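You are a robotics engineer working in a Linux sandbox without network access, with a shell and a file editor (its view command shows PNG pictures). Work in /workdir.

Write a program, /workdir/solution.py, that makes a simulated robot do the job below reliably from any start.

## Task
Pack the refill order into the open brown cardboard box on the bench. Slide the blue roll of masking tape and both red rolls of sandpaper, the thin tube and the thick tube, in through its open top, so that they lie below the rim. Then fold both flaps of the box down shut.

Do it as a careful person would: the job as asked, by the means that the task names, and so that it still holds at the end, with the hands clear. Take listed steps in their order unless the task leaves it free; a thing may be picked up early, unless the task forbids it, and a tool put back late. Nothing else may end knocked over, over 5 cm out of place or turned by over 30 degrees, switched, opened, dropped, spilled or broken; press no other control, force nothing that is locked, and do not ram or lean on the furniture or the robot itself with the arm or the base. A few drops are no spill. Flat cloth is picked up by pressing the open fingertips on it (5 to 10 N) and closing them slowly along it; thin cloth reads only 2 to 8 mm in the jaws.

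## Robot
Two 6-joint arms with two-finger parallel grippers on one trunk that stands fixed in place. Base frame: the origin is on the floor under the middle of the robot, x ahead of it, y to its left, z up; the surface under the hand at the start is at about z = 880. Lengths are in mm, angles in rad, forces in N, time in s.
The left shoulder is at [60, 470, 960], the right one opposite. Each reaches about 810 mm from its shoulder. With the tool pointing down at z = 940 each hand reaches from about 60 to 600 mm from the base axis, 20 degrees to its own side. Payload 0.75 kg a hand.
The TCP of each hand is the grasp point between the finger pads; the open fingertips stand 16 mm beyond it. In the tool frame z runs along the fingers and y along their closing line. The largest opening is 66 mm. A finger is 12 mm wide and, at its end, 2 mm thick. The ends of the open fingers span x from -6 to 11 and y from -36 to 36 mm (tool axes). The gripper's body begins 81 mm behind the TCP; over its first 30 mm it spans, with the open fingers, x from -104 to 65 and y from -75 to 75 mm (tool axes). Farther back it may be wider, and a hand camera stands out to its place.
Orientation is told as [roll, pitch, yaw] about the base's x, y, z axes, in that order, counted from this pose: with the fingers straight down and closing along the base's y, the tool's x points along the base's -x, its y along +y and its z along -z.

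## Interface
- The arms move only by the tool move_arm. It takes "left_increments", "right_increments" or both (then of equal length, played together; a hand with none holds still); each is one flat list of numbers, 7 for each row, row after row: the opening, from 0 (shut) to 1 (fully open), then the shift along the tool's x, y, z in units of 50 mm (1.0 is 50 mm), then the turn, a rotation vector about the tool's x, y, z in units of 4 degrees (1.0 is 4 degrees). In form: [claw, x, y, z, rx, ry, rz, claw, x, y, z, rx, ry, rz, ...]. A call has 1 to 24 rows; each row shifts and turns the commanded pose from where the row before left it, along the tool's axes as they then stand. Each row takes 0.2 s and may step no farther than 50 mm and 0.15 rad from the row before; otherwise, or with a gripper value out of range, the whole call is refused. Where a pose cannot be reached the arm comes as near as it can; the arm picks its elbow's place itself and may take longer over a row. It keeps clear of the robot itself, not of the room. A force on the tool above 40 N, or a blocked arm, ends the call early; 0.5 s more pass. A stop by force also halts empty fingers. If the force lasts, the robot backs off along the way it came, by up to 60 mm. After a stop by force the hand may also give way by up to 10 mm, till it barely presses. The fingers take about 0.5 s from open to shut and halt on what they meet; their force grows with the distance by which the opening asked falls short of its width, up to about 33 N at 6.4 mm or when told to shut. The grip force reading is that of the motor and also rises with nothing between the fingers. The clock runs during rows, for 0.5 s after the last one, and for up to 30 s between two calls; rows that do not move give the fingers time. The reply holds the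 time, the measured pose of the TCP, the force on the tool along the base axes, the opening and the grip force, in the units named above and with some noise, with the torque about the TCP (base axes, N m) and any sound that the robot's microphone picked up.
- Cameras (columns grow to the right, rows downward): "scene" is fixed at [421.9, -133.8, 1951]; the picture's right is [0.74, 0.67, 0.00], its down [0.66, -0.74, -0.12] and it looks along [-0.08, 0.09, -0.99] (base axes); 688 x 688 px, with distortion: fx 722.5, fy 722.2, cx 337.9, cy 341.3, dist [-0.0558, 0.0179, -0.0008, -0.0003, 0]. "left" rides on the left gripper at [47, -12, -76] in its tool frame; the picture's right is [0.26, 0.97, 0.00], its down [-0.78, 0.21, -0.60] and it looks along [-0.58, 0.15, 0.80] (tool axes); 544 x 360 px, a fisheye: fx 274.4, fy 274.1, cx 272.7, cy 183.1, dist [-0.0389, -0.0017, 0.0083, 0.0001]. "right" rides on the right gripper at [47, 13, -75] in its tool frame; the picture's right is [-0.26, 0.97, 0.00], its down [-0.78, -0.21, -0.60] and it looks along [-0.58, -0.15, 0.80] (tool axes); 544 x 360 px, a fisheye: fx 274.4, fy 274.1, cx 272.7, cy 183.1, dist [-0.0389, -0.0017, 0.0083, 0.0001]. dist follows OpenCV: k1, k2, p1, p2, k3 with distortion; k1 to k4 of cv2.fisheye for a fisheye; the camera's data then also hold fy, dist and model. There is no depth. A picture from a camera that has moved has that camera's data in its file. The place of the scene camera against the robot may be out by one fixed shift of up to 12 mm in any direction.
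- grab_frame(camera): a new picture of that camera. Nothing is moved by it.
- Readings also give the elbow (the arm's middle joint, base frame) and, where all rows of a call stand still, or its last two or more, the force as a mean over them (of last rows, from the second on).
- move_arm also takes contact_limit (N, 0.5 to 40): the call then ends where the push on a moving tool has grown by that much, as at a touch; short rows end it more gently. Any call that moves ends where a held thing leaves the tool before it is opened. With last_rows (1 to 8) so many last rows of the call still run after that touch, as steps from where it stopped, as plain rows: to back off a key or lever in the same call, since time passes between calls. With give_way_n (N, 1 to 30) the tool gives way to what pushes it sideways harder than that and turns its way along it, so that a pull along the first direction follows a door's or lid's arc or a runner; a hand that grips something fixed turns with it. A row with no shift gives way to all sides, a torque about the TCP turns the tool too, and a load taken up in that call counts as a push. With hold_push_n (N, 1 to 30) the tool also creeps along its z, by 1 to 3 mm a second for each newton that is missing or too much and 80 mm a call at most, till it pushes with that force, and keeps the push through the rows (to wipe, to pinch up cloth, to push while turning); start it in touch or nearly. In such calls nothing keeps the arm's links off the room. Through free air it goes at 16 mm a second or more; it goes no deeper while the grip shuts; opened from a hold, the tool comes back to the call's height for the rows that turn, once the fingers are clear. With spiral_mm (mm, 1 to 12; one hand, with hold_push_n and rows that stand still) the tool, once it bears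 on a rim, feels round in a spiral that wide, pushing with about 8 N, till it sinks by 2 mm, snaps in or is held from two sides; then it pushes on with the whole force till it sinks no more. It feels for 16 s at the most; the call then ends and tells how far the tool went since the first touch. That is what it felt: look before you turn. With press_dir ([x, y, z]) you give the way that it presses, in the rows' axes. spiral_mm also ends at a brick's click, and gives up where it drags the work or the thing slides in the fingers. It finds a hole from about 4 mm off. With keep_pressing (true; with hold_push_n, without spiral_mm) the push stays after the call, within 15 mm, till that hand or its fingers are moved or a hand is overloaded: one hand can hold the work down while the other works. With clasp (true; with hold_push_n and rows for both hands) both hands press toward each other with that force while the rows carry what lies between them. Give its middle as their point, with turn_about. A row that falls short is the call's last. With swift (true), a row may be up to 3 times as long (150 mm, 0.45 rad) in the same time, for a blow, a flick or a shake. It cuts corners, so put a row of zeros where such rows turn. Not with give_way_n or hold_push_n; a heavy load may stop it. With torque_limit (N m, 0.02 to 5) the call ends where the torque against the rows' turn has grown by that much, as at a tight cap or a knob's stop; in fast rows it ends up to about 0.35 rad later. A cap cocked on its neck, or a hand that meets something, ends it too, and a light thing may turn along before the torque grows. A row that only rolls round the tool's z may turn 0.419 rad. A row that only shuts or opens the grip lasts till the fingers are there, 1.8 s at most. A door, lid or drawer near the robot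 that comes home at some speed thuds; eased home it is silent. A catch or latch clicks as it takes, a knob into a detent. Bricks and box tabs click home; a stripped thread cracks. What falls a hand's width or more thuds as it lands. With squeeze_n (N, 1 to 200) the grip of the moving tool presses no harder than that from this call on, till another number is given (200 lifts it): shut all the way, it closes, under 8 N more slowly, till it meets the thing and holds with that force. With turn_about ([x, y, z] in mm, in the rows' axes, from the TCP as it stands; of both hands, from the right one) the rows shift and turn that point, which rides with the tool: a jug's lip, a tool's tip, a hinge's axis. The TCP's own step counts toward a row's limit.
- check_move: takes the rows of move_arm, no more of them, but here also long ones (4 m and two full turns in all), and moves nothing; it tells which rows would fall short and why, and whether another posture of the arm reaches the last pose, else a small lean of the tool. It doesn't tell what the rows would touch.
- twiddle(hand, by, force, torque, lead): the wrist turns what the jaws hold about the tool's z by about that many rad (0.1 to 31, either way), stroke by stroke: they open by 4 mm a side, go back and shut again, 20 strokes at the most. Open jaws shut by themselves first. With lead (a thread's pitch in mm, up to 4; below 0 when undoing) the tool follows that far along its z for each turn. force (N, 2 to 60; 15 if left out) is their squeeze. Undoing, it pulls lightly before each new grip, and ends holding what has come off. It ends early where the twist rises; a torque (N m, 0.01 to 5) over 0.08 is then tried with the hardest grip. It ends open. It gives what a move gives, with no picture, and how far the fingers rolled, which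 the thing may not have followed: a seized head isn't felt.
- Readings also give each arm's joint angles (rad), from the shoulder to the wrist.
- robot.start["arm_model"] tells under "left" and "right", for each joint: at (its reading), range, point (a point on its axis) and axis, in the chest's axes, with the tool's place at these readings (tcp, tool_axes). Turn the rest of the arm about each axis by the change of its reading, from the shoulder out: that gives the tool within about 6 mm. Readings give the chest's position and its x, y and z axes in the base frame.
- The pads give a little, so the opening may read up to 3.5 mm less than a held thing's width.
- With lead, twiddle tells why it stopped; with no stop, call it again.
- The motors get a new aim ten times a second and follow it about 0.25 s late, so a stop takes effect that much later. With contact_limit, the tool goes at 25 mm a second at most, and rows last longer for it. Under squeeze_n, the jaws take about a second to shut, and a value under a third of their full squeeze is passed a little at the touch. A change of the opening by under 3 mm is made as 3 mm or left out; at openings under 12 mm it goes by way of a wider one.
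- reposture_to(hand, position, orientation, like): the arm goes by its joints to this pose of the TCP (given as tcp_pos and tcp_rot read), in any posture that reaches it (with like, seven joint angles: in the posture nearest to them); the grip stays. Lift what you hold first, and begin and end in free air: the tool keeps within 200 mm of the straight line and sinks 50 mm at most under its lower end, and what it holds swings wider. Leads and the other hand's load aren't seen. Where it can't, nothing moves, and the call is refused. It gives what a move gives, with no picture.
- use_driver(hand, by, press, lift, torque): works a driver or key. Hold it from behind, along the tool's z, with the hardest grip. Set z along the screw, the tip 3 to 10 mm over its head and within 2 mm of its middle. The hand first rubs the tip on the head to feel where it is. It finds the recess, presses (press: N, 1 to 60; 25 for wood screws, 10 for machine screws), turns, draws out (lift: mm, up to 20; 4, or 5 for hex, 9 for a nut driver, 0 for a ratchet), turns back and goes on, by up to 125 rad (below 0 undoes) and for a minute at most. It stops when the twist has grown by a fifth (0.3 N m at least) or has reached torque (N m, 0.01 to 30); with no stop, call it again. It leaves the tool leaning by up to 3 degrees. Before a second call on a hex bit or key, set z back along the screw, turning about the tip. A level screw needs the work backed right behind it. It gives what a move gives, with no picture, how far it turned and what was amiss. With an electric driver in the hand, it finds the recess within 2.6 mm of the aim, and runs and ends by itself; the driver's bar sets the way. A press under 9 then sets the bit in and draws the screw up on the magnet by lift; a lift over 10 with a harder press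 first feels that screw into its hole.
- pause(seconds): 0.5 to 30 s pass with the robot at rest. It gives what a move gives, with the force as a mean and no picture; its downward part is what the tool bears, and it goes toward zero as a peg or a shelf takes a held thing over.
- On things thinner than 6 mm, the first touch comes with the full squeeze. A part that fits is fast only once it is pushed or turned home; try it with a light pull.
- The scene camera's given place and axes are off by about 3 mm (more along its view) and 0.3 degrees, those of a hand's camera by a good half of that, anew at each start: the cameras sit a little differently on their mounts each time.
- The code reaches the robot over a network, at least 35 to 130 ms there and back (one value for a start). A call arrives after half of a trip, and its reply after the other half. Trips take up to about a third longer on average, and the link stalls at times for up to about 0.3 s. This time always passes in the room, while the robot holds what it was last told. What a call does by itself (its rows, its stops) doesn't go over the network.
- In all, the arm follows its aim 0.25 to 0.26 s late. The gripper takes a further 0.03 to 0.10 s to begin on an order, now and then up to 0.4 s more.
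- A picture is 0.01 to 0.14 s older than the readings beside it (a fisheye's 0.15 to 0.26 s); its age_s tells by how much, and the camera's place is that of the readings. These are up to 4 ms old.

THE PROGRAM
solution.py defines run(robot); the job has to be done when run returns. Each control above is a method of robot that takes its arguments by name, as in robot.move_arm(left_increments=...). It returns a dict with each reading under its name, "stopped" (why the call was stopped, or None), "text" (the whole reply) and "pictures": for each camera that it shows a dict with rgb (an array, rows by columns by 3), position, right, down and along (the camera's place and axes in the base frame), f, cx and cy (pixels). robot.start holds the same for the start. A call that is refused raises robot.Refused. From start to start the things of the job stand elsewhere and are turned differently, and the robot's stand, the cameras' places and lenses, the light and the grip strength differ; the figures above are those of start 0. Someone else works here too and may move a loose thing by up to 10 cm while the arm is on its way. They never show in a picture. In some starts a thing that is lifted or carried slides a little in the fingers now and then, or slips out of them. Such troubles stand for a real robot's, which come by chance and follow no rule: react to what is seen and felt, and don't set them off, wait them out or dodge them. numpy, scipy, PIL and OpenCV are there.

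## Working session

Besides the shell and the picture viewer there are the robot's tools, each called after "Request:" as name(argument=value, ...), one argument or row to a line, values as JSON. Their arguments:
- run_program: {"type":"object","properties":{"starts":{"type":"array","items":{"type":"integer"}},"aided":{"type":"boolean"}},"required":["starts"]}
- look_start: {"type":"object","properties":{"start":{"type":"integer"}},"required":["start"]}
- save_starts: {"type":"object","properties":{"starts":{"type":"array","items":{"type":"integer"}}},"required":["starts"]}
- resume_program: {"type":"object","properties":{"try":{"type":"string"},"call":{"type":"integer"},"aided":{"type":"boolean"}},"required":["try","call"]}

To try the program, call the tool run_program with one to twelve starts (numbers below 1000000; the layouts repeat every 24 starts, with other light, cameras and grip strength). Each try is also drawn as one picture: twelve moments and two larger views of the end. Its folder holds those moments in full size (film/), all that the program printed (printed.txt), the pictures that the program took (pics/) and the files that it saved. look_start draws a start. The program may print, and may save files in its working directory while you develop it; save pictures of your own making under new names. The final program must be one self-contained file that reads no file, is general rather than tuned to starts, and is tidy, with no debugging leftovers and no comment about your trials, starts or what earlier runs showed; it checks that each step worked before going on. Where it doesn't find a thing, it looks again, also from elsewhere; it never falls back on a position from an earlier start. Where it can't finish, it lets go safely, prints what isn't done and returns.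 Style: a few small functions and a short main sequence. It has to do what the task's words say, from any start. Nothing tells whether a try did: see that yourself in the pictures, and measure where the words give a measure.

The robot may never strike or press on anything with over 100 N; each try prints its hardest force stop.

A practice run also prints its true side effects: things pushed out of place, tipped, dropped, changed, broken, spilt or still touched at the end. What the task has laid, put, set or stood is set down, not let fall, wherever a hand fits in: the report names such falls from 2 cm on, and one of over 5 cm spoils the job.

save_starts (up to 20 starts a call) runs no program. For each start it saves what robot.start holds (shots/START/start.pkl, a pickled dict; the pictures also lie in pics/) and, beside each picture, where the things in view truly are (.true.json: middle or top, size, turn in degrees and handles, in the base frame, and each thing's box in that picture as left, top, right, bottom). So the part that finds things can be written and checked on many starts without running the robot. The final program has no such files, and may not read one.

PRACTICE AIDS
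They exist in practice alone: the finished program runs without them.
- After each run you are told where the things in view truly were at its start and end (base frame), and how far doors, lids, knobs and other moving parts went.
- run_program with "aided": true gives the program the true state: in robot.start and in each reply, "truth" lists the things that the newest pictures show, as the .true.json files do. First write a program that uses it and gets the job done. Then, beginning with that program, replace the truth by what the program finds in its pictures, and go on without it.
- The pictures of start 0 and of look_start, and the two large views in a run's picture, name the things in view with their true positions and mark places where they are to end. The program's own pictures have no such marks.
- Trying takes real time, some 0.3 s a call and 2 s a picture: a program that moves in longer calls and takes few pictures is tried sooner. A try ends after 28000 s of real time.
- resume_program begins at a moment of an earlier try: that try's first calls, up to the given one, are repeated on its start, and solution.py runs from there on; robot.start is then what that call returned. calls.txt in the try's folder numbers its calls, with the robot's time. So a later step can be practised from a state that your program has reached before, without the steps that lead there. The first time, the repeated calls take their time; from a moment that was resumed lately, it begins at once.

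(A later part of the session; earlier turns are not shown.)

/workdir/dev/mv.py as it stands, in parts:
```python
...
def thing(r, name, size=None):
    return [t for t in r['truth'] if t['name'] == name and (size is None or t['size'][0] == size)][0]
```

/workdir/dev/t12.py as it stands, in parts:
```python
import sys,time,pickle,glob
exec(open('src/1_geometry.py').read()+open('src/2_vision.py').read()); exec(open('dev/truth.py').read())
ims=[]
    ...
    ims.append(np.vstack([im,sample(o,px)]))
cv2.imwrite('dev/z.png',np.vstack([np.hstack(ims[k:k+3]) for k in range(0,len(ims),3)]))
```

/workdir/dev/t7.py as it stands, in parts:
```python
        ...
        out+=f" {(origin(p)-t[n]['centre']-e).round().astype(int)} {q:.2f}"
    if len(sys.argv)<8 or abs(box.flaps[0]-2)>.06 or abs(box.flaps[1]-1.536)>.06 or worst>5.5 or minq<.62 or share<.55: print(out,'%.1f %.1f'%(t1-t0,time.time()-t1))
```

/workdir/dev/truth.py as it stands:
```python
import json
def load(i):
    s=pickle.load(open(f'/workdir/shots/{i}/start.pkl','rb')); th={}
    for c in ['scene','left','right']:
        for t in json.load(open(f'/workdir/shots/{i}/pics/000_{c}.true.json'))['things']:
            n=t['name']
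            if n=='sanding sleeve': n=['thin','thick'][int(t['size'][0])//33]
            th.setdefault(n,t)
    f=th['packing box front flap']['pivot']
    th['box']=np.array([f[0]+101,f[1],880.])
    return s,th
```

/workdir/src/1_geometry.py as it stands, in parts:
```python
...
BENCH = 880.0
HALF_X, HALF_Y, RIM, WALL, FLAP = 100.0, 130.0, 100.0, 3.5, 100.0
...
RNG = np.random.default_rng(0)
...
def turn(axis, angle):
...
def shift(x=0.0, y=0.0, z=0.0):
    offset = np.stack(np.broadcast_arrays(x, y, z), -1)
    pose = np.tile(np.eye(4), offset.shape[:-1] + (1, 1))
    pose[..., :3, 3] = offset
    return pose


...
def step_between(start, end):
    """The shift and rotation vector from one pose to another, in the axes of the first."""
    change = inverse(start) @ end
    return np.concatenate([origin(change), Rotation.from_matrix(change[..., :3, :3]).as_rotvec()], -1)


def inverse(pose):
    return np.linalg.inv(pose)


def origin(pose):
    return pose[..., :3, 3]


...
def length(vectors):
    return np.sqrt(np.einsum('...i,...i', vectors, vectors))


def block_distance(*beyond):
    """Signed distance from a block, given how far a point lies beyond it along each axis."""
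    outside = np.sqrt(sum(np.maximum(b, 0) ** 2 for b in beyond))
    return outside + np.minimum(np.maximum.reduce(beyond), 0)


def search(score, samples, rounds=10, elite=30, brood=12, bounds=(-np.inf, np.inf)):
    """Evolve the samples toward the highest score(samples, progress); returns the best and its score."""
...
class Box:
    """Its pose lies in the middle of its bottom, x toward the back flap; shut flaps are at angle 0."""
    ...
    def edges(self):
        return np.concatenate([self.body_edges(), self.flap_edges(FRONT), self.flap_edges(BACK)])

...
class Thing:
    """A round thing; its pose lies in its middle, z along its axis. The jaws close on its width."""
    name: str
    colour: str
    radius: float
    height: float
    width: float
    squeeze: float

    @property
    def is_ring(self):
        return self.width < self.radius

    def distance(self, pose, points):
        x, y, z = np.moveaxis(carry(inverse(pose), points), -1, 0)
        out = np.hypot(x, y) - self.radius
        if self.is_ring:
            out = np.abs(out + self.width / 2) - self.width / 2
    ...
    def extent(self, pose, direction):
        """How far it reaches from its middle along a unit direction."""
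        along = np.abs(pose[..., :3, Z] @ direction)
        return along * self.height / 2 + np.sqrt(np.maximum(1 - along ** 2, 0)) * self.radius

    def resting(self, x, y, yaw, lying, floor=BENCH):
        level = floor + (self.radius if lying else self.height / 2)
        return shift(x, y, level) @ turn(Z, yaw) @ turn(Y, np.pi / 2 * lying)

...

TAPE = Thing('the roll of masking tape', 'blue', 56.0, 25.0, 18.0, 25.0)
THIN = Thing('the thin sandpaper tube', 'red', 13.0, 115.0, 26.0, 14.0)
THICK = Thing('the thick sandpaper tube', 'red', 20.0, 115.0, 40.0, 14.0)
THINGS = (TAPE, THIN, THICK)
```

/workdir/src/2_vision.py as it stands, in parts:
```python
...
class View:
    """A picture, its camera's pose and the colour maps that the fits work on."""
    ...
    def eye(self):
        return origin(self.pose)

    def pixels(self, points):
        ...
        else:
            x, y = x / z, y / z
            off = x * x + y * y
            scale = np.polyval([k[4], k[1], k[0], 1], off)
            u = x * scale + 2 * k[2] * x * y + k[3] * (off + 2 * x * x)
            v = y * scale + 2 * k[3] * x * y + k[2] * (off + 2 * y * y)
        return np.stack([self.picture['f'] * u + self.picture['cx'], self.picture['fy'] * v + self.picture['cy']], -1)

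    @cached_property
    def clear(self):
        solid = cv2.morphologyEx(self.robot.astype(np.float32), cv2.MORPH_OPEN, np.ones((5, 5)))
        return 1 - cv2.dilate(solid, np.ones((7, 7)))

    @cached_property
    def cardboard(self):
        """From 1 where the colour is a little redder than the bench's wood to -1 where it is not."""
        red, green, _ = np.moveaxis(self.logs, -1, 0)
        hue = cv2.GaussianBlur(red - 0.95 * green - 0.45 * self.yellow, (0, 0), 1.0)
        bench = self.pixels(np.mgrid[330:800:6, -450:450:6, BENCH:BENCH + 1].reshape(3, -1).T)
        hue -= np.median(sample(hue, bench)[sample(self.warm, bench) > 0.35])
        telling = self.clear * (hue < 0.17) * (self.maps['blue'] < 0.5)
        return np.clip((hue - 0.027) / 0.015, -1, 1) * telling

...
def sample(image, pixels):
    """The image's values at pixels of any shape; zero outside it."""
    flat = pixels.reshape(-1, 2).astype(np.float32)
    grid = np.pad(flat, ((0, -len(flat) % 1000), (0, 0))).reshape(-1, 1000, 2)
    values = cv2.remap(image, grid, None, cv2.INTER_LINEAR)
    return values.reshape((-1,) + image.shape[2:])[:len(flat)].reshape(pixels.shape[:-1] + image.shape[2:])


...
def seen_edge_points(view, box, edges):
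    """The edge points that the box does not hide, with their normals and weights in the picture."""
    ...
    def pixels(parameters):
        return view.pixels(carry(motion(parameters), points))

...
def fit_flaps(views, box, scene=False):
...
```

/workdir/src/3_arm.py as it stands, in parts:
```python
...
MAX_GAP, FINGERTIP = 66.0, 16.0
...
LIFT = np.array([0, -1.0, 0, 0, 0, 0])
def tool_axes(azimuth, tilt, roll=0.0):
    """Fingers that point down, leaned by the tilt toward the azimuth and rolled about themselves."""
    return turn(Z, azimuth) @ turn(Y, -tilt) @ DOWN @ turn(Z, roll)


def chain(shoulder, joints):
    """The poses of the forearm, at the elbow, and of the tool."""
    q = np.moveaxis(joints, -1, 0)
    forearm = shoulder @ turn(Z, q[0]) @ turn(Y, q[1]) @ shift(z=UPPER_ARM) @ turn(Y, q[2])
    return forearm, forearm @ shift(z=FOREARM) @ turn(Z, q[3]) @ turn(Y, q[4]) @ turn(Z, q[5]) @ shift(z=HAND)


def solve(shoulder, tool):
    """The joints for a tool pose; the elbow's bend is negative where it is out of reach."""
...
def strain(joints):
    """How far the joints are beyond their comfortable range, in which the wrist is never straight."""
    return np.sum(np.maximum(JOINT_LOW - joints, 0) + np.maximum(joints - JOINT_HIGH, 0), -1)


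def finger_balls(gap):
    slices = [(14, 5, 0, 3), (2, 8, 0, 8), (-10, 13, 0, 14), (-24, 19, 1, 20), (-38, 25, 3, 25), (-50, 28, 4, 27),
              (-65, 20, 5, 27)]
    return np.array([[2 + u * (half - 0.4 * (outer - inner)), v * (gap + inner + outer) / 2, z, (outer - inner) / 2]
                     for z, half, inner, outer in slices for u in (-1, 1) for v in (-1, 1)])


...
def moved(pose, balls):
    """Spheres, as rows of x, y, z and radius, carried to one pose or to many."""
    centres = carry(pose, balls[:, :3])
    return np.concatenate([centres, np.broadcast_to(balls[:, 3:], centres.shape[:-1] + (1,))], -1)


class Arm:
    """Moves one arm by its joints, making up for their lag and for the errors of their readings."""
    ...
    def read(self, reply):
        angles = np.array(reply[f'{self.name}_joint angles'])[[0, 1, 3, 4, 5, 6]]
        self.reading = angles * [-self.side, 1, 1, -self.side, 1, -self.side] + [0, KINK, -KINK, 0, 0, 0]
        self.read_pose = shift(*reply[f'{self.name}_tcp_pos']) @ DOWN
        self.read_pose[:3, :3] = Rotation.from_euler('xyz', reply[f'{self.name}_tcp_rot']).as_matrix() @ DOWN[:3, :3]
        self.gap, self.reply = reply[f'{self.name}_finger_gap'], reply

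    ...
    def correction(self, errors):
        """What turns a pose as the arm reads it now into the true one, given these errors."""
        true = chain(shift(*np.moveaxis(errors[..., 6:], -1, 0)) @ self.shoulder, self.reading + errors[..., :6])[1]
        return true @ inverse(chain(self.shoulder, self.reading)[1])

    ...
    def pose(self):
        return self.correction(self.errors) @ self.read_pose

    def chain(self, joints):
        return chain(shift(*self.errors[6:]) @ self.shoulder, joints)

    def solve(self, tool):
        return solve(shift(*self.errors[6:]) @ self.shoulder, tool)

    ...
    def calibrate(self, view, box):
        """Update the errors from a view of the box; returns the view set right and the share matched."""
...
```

```bash
cd /workdir; cat > dev/t13.py <<'EOF'
import sys,time,pickle,glob
exec(''.join(open(f'src/{f}.py').read() for f in ('1_geometry','2_vision','3_arm')))
np.set_printoptions(suppress=True,linewidth=200)
class Fake: pass
ims=[]
for i in sys.argv[1:]:
    c,log=pickle.load(open(f'runs/007_start{i}/log.pkl','rb'))
    box = Box(shift(c[0], c[1], BENCH), tuple(np.radians([115, 88])))
    arms={}
    for e in log[1:]:
        n,reply,pic=e
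        if n not in arms:
            f=Fake(); f.start=reply; arms[n]=Arm(f,n)
        a=arms[n]; a.read(reply); t0=time.time()
        v=View(pic,a.correction(a.errors)); p0=v.pose; T=a.pose
        sh=a.calibrate(v,box)
        T1=v.pose@inverse(p0)@T
        st=step_between(T,T1); t1=time.time()
        fl=fit_flaps([v],box).flaps
        print(i,n[0],'sh %.2f'%sh,'d',(origin(T1)-origin(T)).round(1),np.degrees(st[3:]).round(1),'left',(origin(T1)-origin(a.pose)).round(1),'dq',np.degrees(a.errors[:6]).round(1),a.errors[6:].round(),np.degrees(fl).round(),'%.1f %.1f'%(t1-t0,time.time()-t1))
        im=pic['rgb'][:,:,::-1].copy()
        for u in v.pixels(seen_edge_points(v,box,box.edges())[0]): cv2.circle(im,(int(round(u[0])),int(round(u[1]))),1,(0,255,0),-1)
        ims.append(im)
ims=ims[-7:]+ims[:2]
cv2.imwrite('dev/z.png',np.vstack([np.hstack(ims[i:i+3]) for i in range(0,9,3)]))
EOF
export OMP_NUM_THREADS=1; python3 dev/t13.py 2 3 > /tmp/a.txt & python3 dev/t13.py 4 5 > /tmp/b.txt; wait; cat /tmp/a.txt /tmp/b.txt
```

```text
2 l sh 0.63 d [-6.7  0.8  4.5] [ 0.9 -0.5 -3.7] left [-0.2  0.1 -0. ] dq [ 0.1 -0.4 -0.2 -1.   0.2 -3.4] [-3.  1.  0.] [115.  88.] 0.7 0.4
2 l sh 0.60 d [1.4 1.8 0.9] [ 0.2 -0.5 -0. ] left [0.4 0.2 0.4] dq [ 0.5 -0.4 -0.2 -1.3 -0.1 -3. ] [-5.  1.  0.] [82. 88.] 0.5 0.4
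2 l sh 0.56 d [-2.6 -0.3 -1.8] [-0.1 -0.   0.3] left [-1.   0.1 -0.8] dq [ 0.5 -0.2 -0.2 -1.3 -0.4 -2.9] [-7.  2.  0.] [128.  88.] 0.7 0.4
2 l sh 0.57 d [1.1 0.4 1.5] [ 0.1 -0.2 -0.3] left [0.5 0.4 0.8] dq [ 0.5 -0.3  0.1 -1.4 -0.6 -3. ] [-6.  3.  1.] [65. 88.] 0.5 0.4
2 l sh 0.68 d [ 0.7 -0.6 -1.3] [-0.1  0.2 -0.3] left [ 0.5 -0.3 -0.8] dq [ 0.5 -0.3  0.2 -1.5 -0.5 -3. ] [-6.  2.  1.] [115.  88.] 0.5 0.4
2 l sh 0.67 d [-0.2  0.3 -1.3] [-0.1  0.2  0. ] left [-0.2  0.1 -0.9] dq [ 0.6 -0.3  0.2 -1.5 -0.5 -2.9] [-6.  2.  1.] [ 0. 88.] 0.5 0.4
2 l sh 0.65 d [ 1.2  0.1 -0.9] [0.1 0.4 0. ] left [ 0.8  0.1 -0.6] dq [ 0.6 -0.2  0.1 -1.5 -0.4 -2.9] [-6.  2.  1.] [85. 88.] 0.5 0.4
2 r sh 0.69 d [-3.  -0.6  4.3] [-1.1 -1.1 -0.2] left [-0.1 -0.1 -0.1] dq [-0.1 -0.2 -0.2  1.1 -0.6 -0.4] [-1. -3. -0.] [115.  88.] 0.5 0.4
2 r sh 0.62 d [ 0.9 -2.8  0.8] [-0.2 -0.3  0.1] left [ 0.2 -0.7  0.3] dq [-0.5 -0.2 -0.1  1.4 -0.8 -0.7] [-3. -3.  0.] [90. 88.] 0.5 0.4
2 r sh 0.71 d [2.3 0.5 0.5] [-0.7 -0.2 -0.3] left [0.9 0.6 0.8] dq [-0.6 -0.4  0.2  1.7 -0.9 -0.9] [-2. -3.  1.] [115.  88.] 0.5 0.4
2 r sh 0.39 d [ 1.  -1.4 -0.6] [ 0.4 -0.4 -0.1] left [ 1.  -1.4 -0.6] dq [-0.6 -0.4  0.2  1.7 -0.9 -0.9] [-2. -3.  1.] [118.  85.] 0.5 0.4
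2 r sh 0.61 d [-1.4 -0.6 -0.7] [0.2 0.  0.1] left [-0.6 -0.2 -0.2] dq [-0.7 -0.6  0.5  1.7 -1.  -1. ] [-3. -2.  1.] [115.  88.] 0.5 0.4
2 r sh 0.70 d [-0.7 -1.  -2.9] [0.1 0.3 0.4] left [-0.7 -0.6 -2. ] dq [-0.8 -0.5  0.6  1.8 -1.1 -0.9] [-3. -2.  1.] [ 0. 88.] 0.6 0.4
2 r sh 0.70 d [ 2.1  0.1 -1.7] [-0.2  0.   0. ] left [ 1.5  0.2 -1.2] dq [-0.8 -0.4  0.5  1.9 -1.  -1. ] [-3. -2.  1.] [112.  88.] 0.5 0.4
3 l sh 0.61 d [-2.6  2.8 -3. ] [0.6 0.8 0.7] left [-0.   0.1 -0.1] dq [ 0.1 -0.   0.3 -0.6  0.6  0.9] [-0.  2. -0.] [115.  88.] 0.5 0.4
3 l sh 0.62 d [ 0.6 -0.8  1.4] [ 0.2 -0.1  0.2] left [ 0.3 -0.4  0.3] dq [ 0.3 -0.1  0.2 -0.8  0.7  1.2] [ 0.  1. -0.] [82. 88.] 0.5 0.4
3 l sh 0.61 d [ 0.5  0.8 -1.5] [-0.1  0.2 -0.2] left [ 0.1  0.5 -1. ] dq [ 0.4 -0.1  0.2 -0.9  0.8  1.2] [ 0.  0. -1.] [115.  90.] 0.5 0.4
3 l sh 0.66 d [-0.7  0.3  0.8] [ 0.2 -0.4 -0.1] left [-0.6  0.2  0.3] dq [ 0.5 -0.2  0.3 -1.   0.8  1.3] [ 0.  0. -1.] [115.  88.] 0.5 0.4
3 l sh 0.69 d [ 2.  -0.8  0.1] [-0.   0.2 -0.2] left [ 1.3 -0.4 -0.1] dq [ 0.5 -0.1  0.1 -1.1  0.9  1.2] [ 1.  0. -1.] [115.  88.] 0.4 0.4
3 l sh 0.70 d [ 0.8 -0.4 -0.7] [-0.1  0.2  0.1] left [ 0.4 -0.3 -0.5] dq [ 0.5 -0.   0.1 -1.1  1.   1.3] [ 0. -0. -1.] [ 0. 88.] 0.6 0.4
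3 l sh 0.67 d [ 1.7  0.6 -0.9] [ 0.1  0.2 -0. ] left [ 1.2  0.5 -0.6] dq [ 0.6  0.  -0.  -1.1  1.   1.3] [ 1. -0. -1.] [78. 88.] 0.5 0.4
3 r sh 0.70 d [-4.9  0.5  2.5] [-0.5 -0.6  0.3] left [-0.1 -0.1 -0.1] dq [ 0.2 -0.2 -0.1  0.4 -0.4  0.4] [-2. -2. -0.] [115.  88.] 0.5 0.4
3 r sh 0.61 d [ 1.8 -1.   2.4] [-0.3 -0.4 -0.1] left [0.7 0.  0.9] dq [-0.2 -0.2 -0.1  0.8 -0.5  0. ] [-3. -1.  0.] [88. 88.] 0.5 0.4
3 r sh 0.62 d [-0.1 -0.5 -2.8] [-0.   0.1  0. ] left [-0.1 -0.4 -1.5] dq [-0.3 -0.1 -0.1  0.9 -0.5 -0. ] [-4. -1. -0.] [115.  90.] 0.5 0.4
3 r sh 0.55 d [ 2.7 -2.1 -0.3] [ 0.1  0.  -0.2] left [ 1.5 -0.9  0.1] dq [-0.3  0.2 -0.4  1.  -0.6 -0.1] [-3. -3. -0.] [115.  88.] 0.5 0.4
3 r sh 0.62 d [-2.3 -0.2 -1.7] [0.1 0.2 0. ] left [-1.4  0.2 -0.8] dq [-0.4 -0.1 -0.   1.  -0.7 -0.2] [-4. -2. -0.] [150.  88.] 0.5 0.4
3 r sh 0.50 d [-1.2 -0.3 -5.2] [-0.2  0.6  0.3] left [-1.1 -0.3 -3.8] dq [-0.3  0.   0.   1.  -0.7 -0.1] [-4. -3.  0.] [55. 88.] 0.6 0.4
3 r sh 0.70 d [1.7 0.6 0.6] [-0.2  0.1 -0.1] left [1.3 0.4 0.5] dq [-0.3  0.  -0.   1.1 -0.6 -0.1] [-3. -3. -0.] [115.  88.] 0.5 0.4
4 l sh 0.59 d [-8.6  4.8  3.7] [ 0.5 -0.2 -1.9] left [-0.3  0.2 -0. ] dq [ 0.  -0.5 -0.1 -0.5  0.5 -1.7] [-5.  3. -0.] [115.  88.] 0.7 0.4
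4 l sh 0.58 d [1.  0.7 0.2] [ 0.4 -0.4  0.3] left [ 0.2 -0.2 -0.1] dq [ 0.4 -0.5 -0.  -0.8  0.3 -1.2] [-6.  3. -0.] [82. 88.] 0.5 0.4
4 l sh 0.49 d [-0.  -0.1 -1.6] [-0.1  0.   0. ] left [ 0.   0.  -0.8] dq [ 0.4 -0.5 -0.  -0.9  0.2 -1.1] [-6.  3. -1.] [115.  88.] 0.6 0.4
4 l sh 0.60 d [ 1.5  0.5 -0.4] [-0.2 -0.1 -0.2] left [ 0.8  0.2 -0.1] dq [ 0.4 -0.5  0.1 -0.9  0.  -1.2] [-6.  4. -0.] [65. 85.] 0.5 0.4
4 l sh 0.64 d [ 1.  -0.  -0.8] [ 0.1  0.1 -0.2] left [ 0.6 -0.1 -0.5] dq [ 0.4 -0.5  0.1 -0.9  0.1 -1.3] [-5.  4. -0.] [115.  88.] 0.5 0.4
4 l sh 0.68 d [ 0.7 -0.4 -2.8] [-0.   0.2 -0.2] left [ 0.3 -0.3 -2.1] dq [ 0.4 -0.4  0.  -0.9  0.1 -1.3] [-5.  4. -0.] [ 0. 88.] 0.5 0.4
4 l sh 0.66 d [ 1.4  0.2 -2.1] [ 0.2  0.4 -0. ] left [ 1.   0.1 -1.6] dq [ 0.4 -0.2 -0.1 -1.   0.2 -1.3] [-5.  4. -0.] [115.  88.] 0.6 0.4
4 r sh 0.71 d [-6.   0.7  6. ] [-0.5 -2.3 -2.5] left [-0.2 -0.3 -0.4] dq [ 0.4 -0.3 -0.1  0.3 -1.7 -2.2] [-4. -5. -1.] [115.  88.] 0.5 0.4
4 r sh 0.58 d [ 1.9 -1.4  1.6] [-0.2 -0.5 -0. ] left [ 0.7 -0.   0.7] dq [ 0.  -0.3 -0.1  0.7 -2.  -2.5] [-6. -5. -0.] [90. 88.] 0.5 0.4
4 r sh 0.60 d [-0.1 -0.3 -2.3] [-0.3  0.1 -0. ] left [-0.3 -0.3 -1. ] dq [-0.2 -0.2 -0.1  0.9 -2.  -2.7] [-7. -5. -0.] [115. 135.] 0.5 0.4
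4 r sh 0.55 d [ 1.5 -3.4 -0.4] [-0.  -0.4 -0.3] left [ 0.7 -1.4 -0.2] dq [-0.3  0.1 -0.6  1.1 -1.9 -2.9] [-7. -6. -0.] [115.  88.] 0.5 0.4
4 r sh 0.64 d [-2.2  0.  -1.9] [ 0.2  0.2 -0. ] left [-1.4  0.3 -0.9] dq [-0.4 -0.1 -0.2  1.1 -2.  -3. ] [-8. -5. -0.] [120.  88.] 0.5 0.4
4 r sh 0.58 d [-2.6 -1.8 -1.8] [-0.1  0.8  0.2] left [-2.1 -1.4 -1.2] dq [-0.3 -0.1 -0.1  1.1 -2.1 -2.9] [-8. -6.  0.] [92. 88.] 0.5 0.4
4 r sh 0.68 d [ 1.4  0.5 -0.7] [-0.3  0.  -0.1] left [ 1.1  0.4 -0.5] dq [-0.3 -0.  -0.1  1.1 -2.  -2.9] [-7. -6.  0.] [115.  88.] 0.5 0.4
5 l sh 0.60 d [-7.4  0.1  3.3] [ 1.3 -1.  -1.6] left [-0.2  0.2 -0.3] dq [-0.  -0.3 -0.  -1.3 -0.5 -1.6] [-4.  3. -0.] [115.  88.] 0.4 0.4
5 l sh 0.56 d [0.3 0.1 0.5] [ 0.5 -0.4  0. ] left [ 0.  -0.4  0.1] dq [ 0.3 -0.4  0.1 -1.6 -0.8 -1.2] [-5.  3. -0.] [82. 88.] 0.5 0.4
5 l sh 0.53 d [ 0.6  1.4 -1.6] [ 0.   0.3 -0.2] left [-0.   0.8 -1. ] dq [ 0.5 -0.4  0.  -1.8 -0.6 -1.2] [-6.  2. -1.] [ 2. 88.] 0.5 0.4
5 l sh 0.58 d [ 0.8  4.4 -0.4] [-0.4 -0.   0.4] left [0.6 1.9 0. ] dq [ 0.7  0.  -0.4 -1.9 -0.7 -0.8] [-8.  3. -1.] [115.  88.] 0.5 0.4
5 l sh 0.66 d [ 2.6 -1.   0.6] [ 0.3  0.6 -0.3] left [ 1.3 -0.4  0. ] dq [ 0.7  0.3 -0.8 -2.  -0.4 -1. ] [-7.  3. -0.] [115.  90.] 0.5 0.4
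5 l sh 0.63 d [-0.5 -0.8 -1. ] [0.1 0.1 0. ] left [-0.3 -0.6 -0.7] dq [ 0.6  0.3 -0.8 -2.  -0.4 -1. ] [-7.  4. -0.] [ 0. 88.] 0.5 0.4
5 l sh 0.58 d [ 0.7 -1.2 -1. ] [0.2 0.3 0.1] left [ 0.5 -0.9 -0.8] dq [ 0.6  0.4 -0.9 -1.9 -0.3 -1. ] [-6.  4. -0.] [110.  88.] 0.6 0.4
5 r sh 0.68 d [-7.1 -0.8  0.6] [-0.9  0.1 -0.8] left [-0.1 -0.1 -0.1] dq [ 0.2 -0.2  0.   0.7  0.3 -0.7] [-3. -3. -0.] [115.  88.] 0.4 0.4
5 r sh 0.61 d [ 2.3 -3.9  2.3] [-0.6 -0.8 -0. ] left [ 0.8 -0.7  0.9] dq [-0.6 -0.2  0.1  1.4 -0.1 -1.4] [-5. -2.  0.] [88. 88.] 0.5 0.4
5 r sh 0.67 d [ 1.9 -0.7 -1.5] [-0.4  0.1 -0.3] left [ 0.6 -0.3 -0.4] dq [-0.8 -0.3  0.5  1.7 -0.2 -1.7] [-5. -2.  0.] [115.  90.] 0.5 0.4
5 r sh 0.53 d [ 2.4 -3.4 -1.5] [ 0.1 -0.1 -0.2] left [ 1.2 -1.5 -0.7] dq [-0.8  0.1  0.1  1.8 -0.3 -1.8] [-5. -4.  0.] [42. 88.] 0.5 0.4
5 r sh 0.67 d [ 0.4  0.6 -0.7] [-0.2  0.5  0. ] left [ 0.2  0.4 -0.5] dq [-0.8  0.1  0.1  1.8 -0.2 -1.8] [-5. -4.  1.] [115.  88.] 0.4 0.4
5 r sh 0.70 d [-1.4  0.3 -2.2] [-0.3  0.3 -0.1] left [-1.   0.2 -1.7] dq [-0.7  0.2  0.1  1.8 -0.2 -1.7] [-4. -5.  1.] [ 0. 88.] 0.6 0.4
5 r sh 0.60 d [-0.2 -1.4 -1.1] [-0.3  0.4 -0.2] left [-0.1 -1.1 -0.7] dq [-0.6  0.2  0.2  1.8 -0.3 -1.7] [-4. -5.  1.] [125.  88.] 0.5 0.4
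```

View /workdir/dev/z.png

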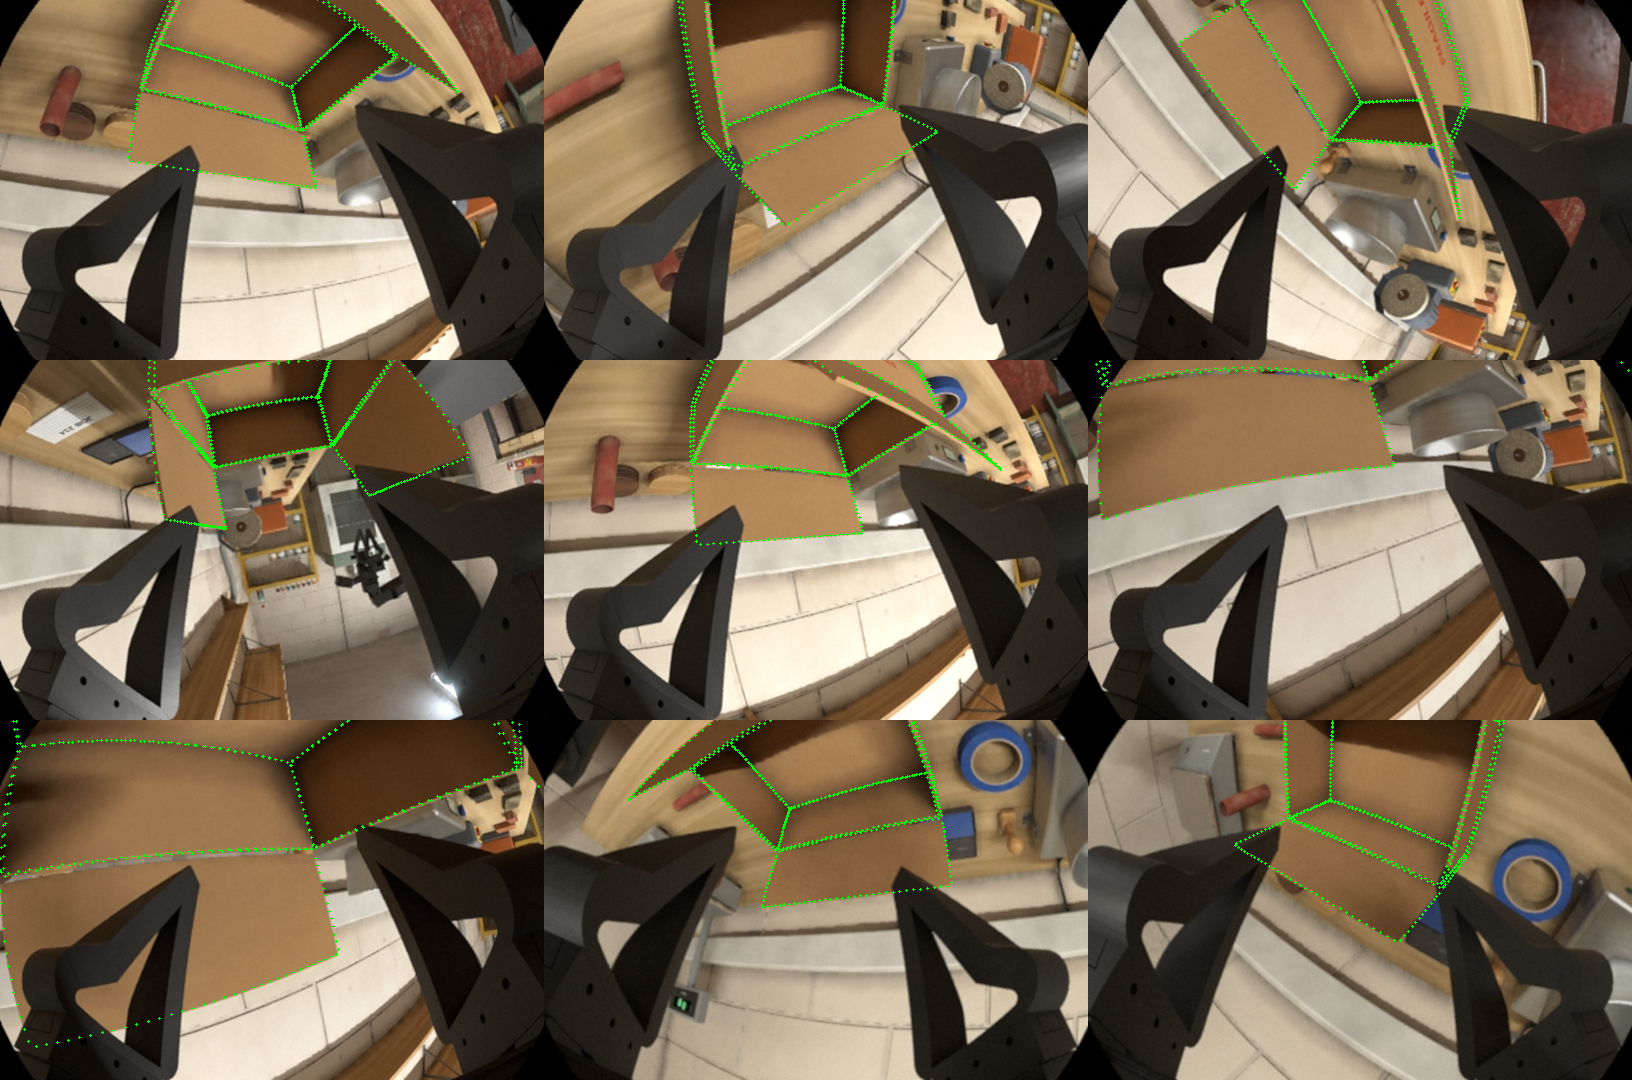

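```bash
cd /workdir; python3 - <<'EOF'
s=open('src/1_geometry.py').read()
s=s.replace('''    width: float
    squeeze: float
''','''    width: float
    opening: float
    squeeze: float
''').replace("56.0, 25.0, 18.0, 25.0)","56.0, 25.0, 18.0, 50.0, 25.0)").replace("115.0, 26.0, 14.0)","115.0, 26.0, 56.0, 14.0)").replace("115.0, 40.0, 14.0)","115.0, 40.0, 66.0, 14.0)")
s=s.replace('''def block_distance(''','''def is_lying(pose):
    return abs(pose[Z, Z]) < 0.7


def block_distance(''')
open('src/1_geometry.py','w').write(s)
s=open('src/2_vision.py').read()
s=s.replace('''    @cached_property
    def cardboard(self):''','''    def less_wood(self, values):
        """A map less its usual value on the bench's wood."""
        bench = self.pixels(np.mgrid[330:800:6, -450:450:6, BENCH:BENCH + 1].reshape(3, -1).T)
        return values - np.median(sample(values, bench)[sample(self.warm, bench) > 0.35])

    @cached_property
    def cardboard(self):''').replace('''        hue = cv2.GaussianBlur(red - 0.95 * green - 0.45 * self.yellow, (0, 0), 1.0)
        bench = self.pixels(np.mgrid[330:800:6, -450:450:6, BENCH:BENCH + 1].reshape(3, -1).T)
        hue -= np.median(sample(hue, bench)[sample(self.warm, bench) > 0.35])
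''','''        hue = self.less_wood(cv2.GaussianBlur(red - 0.95 * green - 0.45 * self.yellow, (0, 0), 1.0))
''')
s=s.rstrip('\n')+'''


class Clutter:
    """Whatever is grey in the scene picture, taken to be as high as its outline and its size allow."""
    CORNER, CELL, COUNTS, TALLEST = np.array([330.0, -800.0, BENCH]), 8.0, (72, 200, 32), 165.0

    def __init__(self, view, robot_balls):
        grey = np.uint8((view.less_wood(view.yellow) < -0.14) & (view.maps['red'] < 0.5) & (view.maps['blue'] < 0.7))
        for *centre, radius in robot_balls:
            size = (radius + 20) * view.picture['f'] / length(centre - view.eye)
            cv2.circle(grey, view.pixels(np.array([centre]))[0].astype(int).tolist(), int(size), 0, -1)
        grey = cv2.morphologyEx(cv2.medianBlur(grey, 5), cv2.MORPH_OPEN, np.ones((7, 7)))
        cells = self.CORNER + self.CELL * np.moveaxis(np.indices(self.COUNTS), 0, -1)
        solid = sample(grey, np.clip(view.pixels(cells), 0, len(grey) - 1)) > 0
        solid = np.logical_and.accumulate(solid, axis=Z)
        girth = ndimage.maximum_filter(ndimage.distance_transform_edt(np.pad(solid[..., 0], 1))[1:-1, 1:-1], 21)
        solid &= cells[..., Z] - BENCH < np.minimum(2 * self.CELL * girth, self.TALLEST)[..., None]
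        solid[..., 0] |= ~solid.any()
        self.distances = self.CELL * (ndimage.distance_transform_edt(~solid) - ndimage.distance_transform_edt(solid))

    def distance(self, points):
        place = (points - self.CORNER) / self.CELL
        inside = np.clip(place, 0, np.array(self.COUNTS) - 1)
        nearest = np.moveaxis(np.round(inside).astype(int), -1, 0)
        return self.distances[tuple(nearest)] + self.CELL * length(place - inside)


'''
open('src/2_vision.py','w').write(s)
EOF
cat > src/4_plan.py <<'EOF'
# ------------------------------------------------------------------ planning

STANDOFFS = (110.0, 55.0)
PLAY = 12.0
NO_BALLS = np.zeros((0, 4))


def hazard(clearance):
    """Near 0 for a wide clearance, 1 at a touch."""
    return np.exp(np.minimum(-clearance / 7, 2)) + np.maximum(-clearance - 14, 0)


@dataclass
class Scene:
    """What is known to be on the bench: the box, the clutter and the poses of the things not held."""
    box: Box
    clutter: Clutter
    places: dict

    def clearance(self, balls):
        """The least distance of the spheres from anything but the bench; packed things may be brushed."""
        points = balls[..., :3]
        distances = [self.box.distance(points), self.clutter.distance(points)]
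        distances += [thing.distance(pose, points) + 8 * self.is_packed(thing) for thing, pose in self.places.items()]
        return np.min(np.minimum.reduce(distances) - balls[..., 3], -1)

    def is_packed(self, thing):
        if thing not in self.places:
            return False
        pose = inverse(self.box.pose) @ self.places[thing]
        x, y, z = origin(pose)
        return abs(x) < HALF_X and abs(y) < HALF_Y and z + thing.extent(pose, np.eye(3)[Z]) < RIM

    def without(self, thing):
        return replace(self, places={other: pose for other, pose in self.places.items() if other is not thing})

    def clearances(self, arm, joints, gap, load=None, grasp=None):
        """Those of the fingers, of the rest of the arm and of the load, along the first axis."""
        fingers, body = arm.balls(joints, gap)
        found = [self.clearance(fingers), np.minimum(self.clearance(body), np.min(body[..., Z] - body[..., 3], -1) - BENCH)]
        if load:
            found.append(self.clearance(moved(arm.chain(joints)[1] @ inverse(grasp), load.balls())))
        return np.array(found)

    def risk(self, *posture):
        return hazard(self.clearances(*posture)).sum(0)


def grasp_pose(thing, tilt, along):
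    """The tool in the thing's axes: on a ring's wall from above, or across a tube, off its middle."""
    tip = FINGERTIP * np.cos(tilt) + 7 * np.abs(np.sin(tilt))
    if thing.is_ring:
        wall = shift(thing.radius - thing.width / 2, 0, tip + 2 - thing.height / 2)
        return wall @ tool_axes(np.copysign(np.pi / 2, along), tilt)
    return shift(-np.maximum(tip - thing.radius, 0), 0, along) @ turn(Y, np.pi / 2 - tilt)


def dip(arm, joints, gap, floor):
    """How far the fingers reach below a floor."""
    fingers, _ = arm.balls(joints, gap)
    return np.maximum(floor - np.min(fingers[..., Z] - fingers[..., 3], -1), 0)


def pick_cost(scene, arm, thing, tools, grasps):
    joints = arm.solve(tools)
    risks = [scene.risk(arm, arm.solve(tools @ shift(z=-back)), thing.opening) for back in (0, 30, *STANDOFFS)]
    risks += [scene.without(thing).risk(arm, joints + LIFT * lift, thing.width, thing, grasps) for lift in (0.07, 0.16)]
    return np.max(risks, 0) + 0.2 * np.mean(risks, 0) + 0.1 * dip(arm, joints, thing.opening, BENCH)


def spot_pose(scene, thing, spots):
    """The thing's pose on the box's floor for x, y, yaw and, for a tube, its roll."""
    x, y, yaw, roll = np.moveaxis(spots, -1, 0)
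    flat = thing.resting(x, y, yaw, not thing.is_ring, WALL)
    return scene.box.pose @ flat @ turn(Z, 0 if thing.is_ring else roll)


def place_cost(scene, arm, thing, poses, grasps, reserved):
    joints, gap = arm.solve(poses @ grasps), thing.width + PLAY
    risks = [scene.without(thing).risk(arm, joints + LIFT * lift, gap, thing, grasps) for lift in (0, 0.04, 0.09, 0.16)]
    balls = moved(poses, thing.balls())[..., None, :]
    crowding = np.min(length(balls[..., :3] - reserved[:, :3]) - balls[..., 3] - reserved[:, 3], (-1, -2), initial=99)
    return (np.max(risks, 0) + 0.2 * np.mean(risks, 0) + 0.5 * hazard(crowding + 8)
            + 0.03 * dip(arm, joints, gap, BENCH + WALL))


def search_reachable(cost, strains, low, high):
    """The parameters within bounds that cost least, of those without strain, and their cost."""
    def score(parameters, _):
        return -cost(parameters) - 30 * strains(parameters)

    samples = RNG.uniform(low, high, (30000, len(low)))
    samples = samples[np.argsort(np.maximum(strains(samples), 0.05), kind='stable')[:1500]]
    best, value = search(score, samples, rounds=16, elite=24, brood=8, bounds=(low, high))
    return best, -value


SPOT_BOUNDS = np.array([[-80, -110, -np.pi, -0.6], [80, 110, np.pi, 0.6]])


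@dataclass
class Plan:
    """An arm, its grasp on a thing, and the thing's pose before and after."""
    cost: float
    arm: Arm
    grasp: np.ndarray
    source: np.ndarray
    target: np.ndarray
    reserved: np.ndarray


def plan_transfer(scene, arm, thing, reserved):
    place = scene.places[thing]
    sweep = 0.6 if is_lying(place) and not thing.is_ring else np.pi

    def poses(parameters):
        tilt, along, spin, end = np.moveaxis(parameters[..., :4], -1, 0)
        source = place @ turn(Z, spin) @ turn(X, np.pi * (end > 0))
        return grasp_pose(thing, tilt, along), source, spot_pose(scene, thing, parameters[..., 4:])

    def strains(parameters):
        grasps, sources, targets = poses(parameters)
        tools = [sources @ grasps, sources @ grasps @ shift(z=-STANDOFFS[0]), targets @ grasps]
        return sum(strain(arm.solve(tool)) for tool in tools) + np.maximum(tools[0][:, Z, Z], 0)

    def cost(parameters):
        grasps, sources, targets = poses(parameters)
        awkward = 0.08 * parameters[:, 0] ** 2 + 0.04 * (parameters[:, 1] / 40) ** 2 * (not thing.is_ring)
        return (pick_cost(scene, arm, thing, sources @ grasps, grasps) + awkward
                + place_cost(scene, arm, thing, targets, grasps, reserved))

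    best, value = search_reachable(cost, strains, *np.hstack([[[-0.9, -42, -sweep, -1], [0.9, 42, sweep, 1]], SPOT_BOUNDS]))
    return Plan(value, arm, *poses(best), reserved)


def plan_packing(scene, arms, thing):
    """The best plan for the thing that leaves room in the box for those that come after it."""
    reserved = NO_BALLS
    for other in reversed(THINGS[THINGS.index(thing):]):
        if other in scene.places and not scene.is_packed(other):
            arm = min(arms, key=lambda arm: length(origin(arm.shoulder) - origin(scene.places[other])))
            plan = plan_transfer(scene, arm, other, reserved)
            fingers = moved(plan.target @ plan.grasp, finger_balls(other.width + PLAY))
            reserved = np.vstack([reserved, moved(plan.target, other.balls()), fingers])
    return plan


EOF
cat > dev/t14.py <<'EOF'
import sys,time,pickle,glob
exec(''.join(open(f'src/{f}.py').read() for f in ('1_geometry','2_vision','3_arm','4_plan'))); exec(open('dev/truth.py').read())
np.set_printoptions(suppress=True,linewidth=200)
class Fake:
    def reposture_to(s,**k): return s.start
def setup(i):
    s,t=load(i); f=Fake(); f.start=s
    arms=[Arm(f,n) for n in ('left','right')]
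    v=View(s['pictures']['scene'])
    balls=np.vstack([b for a in arms for b in a.balls(a.joints,66)])
    places={TAPE:TAPE.resting(*t['masking tape']['centre'][:2],0.,False),THIN:THIN.resting(*t['thin']['centre'][:2],np.pi/2,True),THICK:THICK.resting(*t['thick']['centre'][:2],0.,False)}
    return Scene(Box(shift(*t['box']),tuple(np.radians([115,88]))),Clutter(v,balls),places),arms
if __name__=='__main__':
  for i in map(int,sys.argv[1:]):
    sc,arms=setup(i)
    print(i,origin(sc.box.pose)[:2])
    for th in THINGS:
        t0=time.time(); p=plan_packing(sc,arms,th); a=p.arm
        q0,q1=a.solve(p.source@p.grasp),a.solve(p.target@p.grasp)
        c0=np.min([sc.clearances(a,a.solve(p.source@p.grasp@shift(z=-b)),th.opening) for b in (0,30,55,110)],0)
        c1=np.min([sc.without(th).clearances(a,q1+LIFT*l,th.width+PLAY,th,p.grasp) for l in np.linspace(0,.2,12)],0)
        g=p.grasp; ax=p.target[:3,2]
        print('  ',th.name[4:9],a.name[0],'cost %.2f'%p.cost,'pick',c0.round(),'place',c1.round(),'at',(origin(p.target)-origin(sc.box.pose))[:2].round(),'psi %.0f'%np.degrees(np.arctan2(ax[1],ax[0])),'s %.0f'%g[2,3],'tilt %.0f'%np.degrees(np.arccos(-(p.target@g)[2,2])),'q0',q0.round(1),'q1',q1.round(1),'%.1fs'%(time.time()-t0),flush=True)
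        sc.places[th]=p.target
EOF
export OMP_NUM_THREADS=1; python3 dev/t14.py 1 2 5 > /tmp/a.txt & python3 dev/t14.py 0 4 9 > /tmp/b.txt; wait; cat /tmp/a.txt /tmp/b.txt
```

```text
1 [470. 120.]
   roll  l cost 0.66 pick [13. 38.] place [46. 24. 14.] at [-27.  57.] psi 0 s 6 tilt 6 q0 [-0.3  0.3  1.8  0.1  1.1 -2.1] q1 [-0.6  0.9  0.9 -0.1  1.4  1.9] 4.0s
   thin  r cost 1.79 pick [15. 12.] place [12.  6. 13.] at [ -8. -49.] psi 64 s 33 tilt 37 q0 [ 0.6  0.6  1.5  0.8  0.8 -1.5] q1 [ 0.9  1.2  0.3  0.2  1.  -0.3] 2.5s
   thick r cost 3.50 pick [ 8. 20.] place [-3.  8. -2.] at [ 28. -27.] psi 64 s 6 tilt 40 q0 [ 0.7  0.8  1.1 -0.3  0.3 -2.8] q1 [ 0.9  1.2  0.3  0.   0.9 -0.3] 1.3s
2 [470.  70.]
   roll  l cost 2.09 pick [12. 26.] place [35.  9. 14.] at [-20.  57.] psi 0 s 7 tilt 11 q0 [-0.5  0.4  1.7  0.2  1.1 -1.7] q1 [-0.7  1.1  0.5 -0.2  1.6  1.8] 3.7s
   thin  r cost 1.37 pick [15. 28.] place [15. 12. 11.] at [  0. -47.] psi 64 s 25 tilt 27 q0 [ 0.7  0.8  1.1 -0.4  1.5  2.4] q1 [ 0.9  1.1  0.5  0.1  1.1 -0.3] 2.3s
   thick r cost 2.11 pick [13. 28.] place [3. 4. 6.] at [ 45. -54.] psi -103 s 2 tilt 26 q0 [ 0.7  0.4  2.  -2.1  0.6  2.5] q1 [0.8 1.1 0.5 0.  1.1 2.6] 1.2s
5 [520.  20.]
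   roll  l cost 2.57 pick [13. 35.] place [23.  6.  7.] at [-34.  26.] psi 0 s 6 tilt 10 q0 [-0.4  0.5  1.5  0.   0.9 -0. ] q1 [-0.7  1.2  0.3 -0.1  1.5  0.3] 3.8s
   thin  r cost 1.79 pick [15. 25.] place [ 3. 13. 14.] at [ 13. -51.] psi 65 s 28 tilt 29 q0 [ 0.3  0.6  1.4  0.6  1.  -1.5] q1 [ 0.7  1.2  0.4  0.2  1.1 -0.5] 2.4s
   thick r cost 3.29 pick [13. 28.] place [-4. 12. -3.] at [ 50. -23.] psi 65 s -5 tilt 35 q0 [ 0.4  1.   0.9 -0.6  0.4 -2.4] q1 [ 0.7  1.1  0.6  0.1  0.9 -0.5] 1.2s
0 [470.  20.]
   roll  l cost 2.35 pick [13. 41.] place [31. 16.  6.] at [-35.  20.] psi 0 s 6 tilt 4 q0 [-0.6  0.4  1.7  0.1  1.1 -1.6] q1 [-0.8  1.   0.6 -0.   1.5  0.2] 3.9s
   thin  r cost 2.34 pick [15. 27.] place [-1. 19.  2.] at [31. 17.] psi 68 s -17 tilt 31 q0 [ 0.3  0.5  1.6  0.6  1.  -1.7] q1 [ 0.8  1.   0.7  0.2  0.9 -0.5] 2.5s
   thick r cost 0.87 pick [13. 25.] place [13. 12. 11.] at [ 46. -44.] psi -112 s 32 tilt 15 q0 [ 0.7  0.6  1.9 -2.5  1.   2.7] q1 [ 0.8  1.2  0.4 -0.2  1.5  2.8] 1.2s
4 [470.  70.]
   roll  l cost 1.40 pick [13. 16.] place [43. 11.  7.] at [-33.  63.] psi 0 s 6 tilt 4 q0 [-0.4  0.7  1.2 -0.1  1.2  1. ] q1 [-0.7  1.   0.7  0.1  1.5 -1.9] 3.7s
   thin  r cost 1.01 pick [15. 34.] place [19. 12. 11.] at [-49. -55.] psi 64 s 39 tilt 32 q0 [ 0.7  0.7  1.2 -0.3  1.5  2.3] q1 [ 0.8  1.2  0.4  0.5  1.3 -0.3] 2.3s
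   thick r cost 0.54 pick [13. 28.] place [14. 16. 20.] at [ 37. -17.] psi 68 s -3 tilt 35 q0 [ 0.7  0.8  1.2 -1.1  1.  -1.4] q1 [ 0.8  1.1  0.6  0.1  0.9 -0.4] 1.2s
9 [520.  20.]
   roll  l cost 2.63 pick [12. 55.] place [26.  9.  5.] at [-36.  26.] psi 0 s 7 tilt 11 q0 [-0.5  0.4  1.6  0.2  1.2 -2.2] q1 [-0.7  1.2  0.4 -0.1  1.4  0.4] 3.9s
   thin  r cost 1.82 pick [15. 22.] place [ 4. 12. 13.] at [33. -1.] psi 68 s -27 tilt 27 q0 [ 0.2  0.6  1.4  0.5  1.  -1.6] q1 [ 0.7  1.2  0.4  0.2  1.1 -0.5] 2.5s
   thick r cost 3.31 pick [13. 30.] place [-4. 10. -3.] at [ 48. -19.] psi 68 s -7 tilt 35 q0 [ 0.7  0.5  1.7 -1.4  0.6 -1.3] q1 [ 0.7  1.1  0.5  0.1  0.9 -0.6] 1.2s
```

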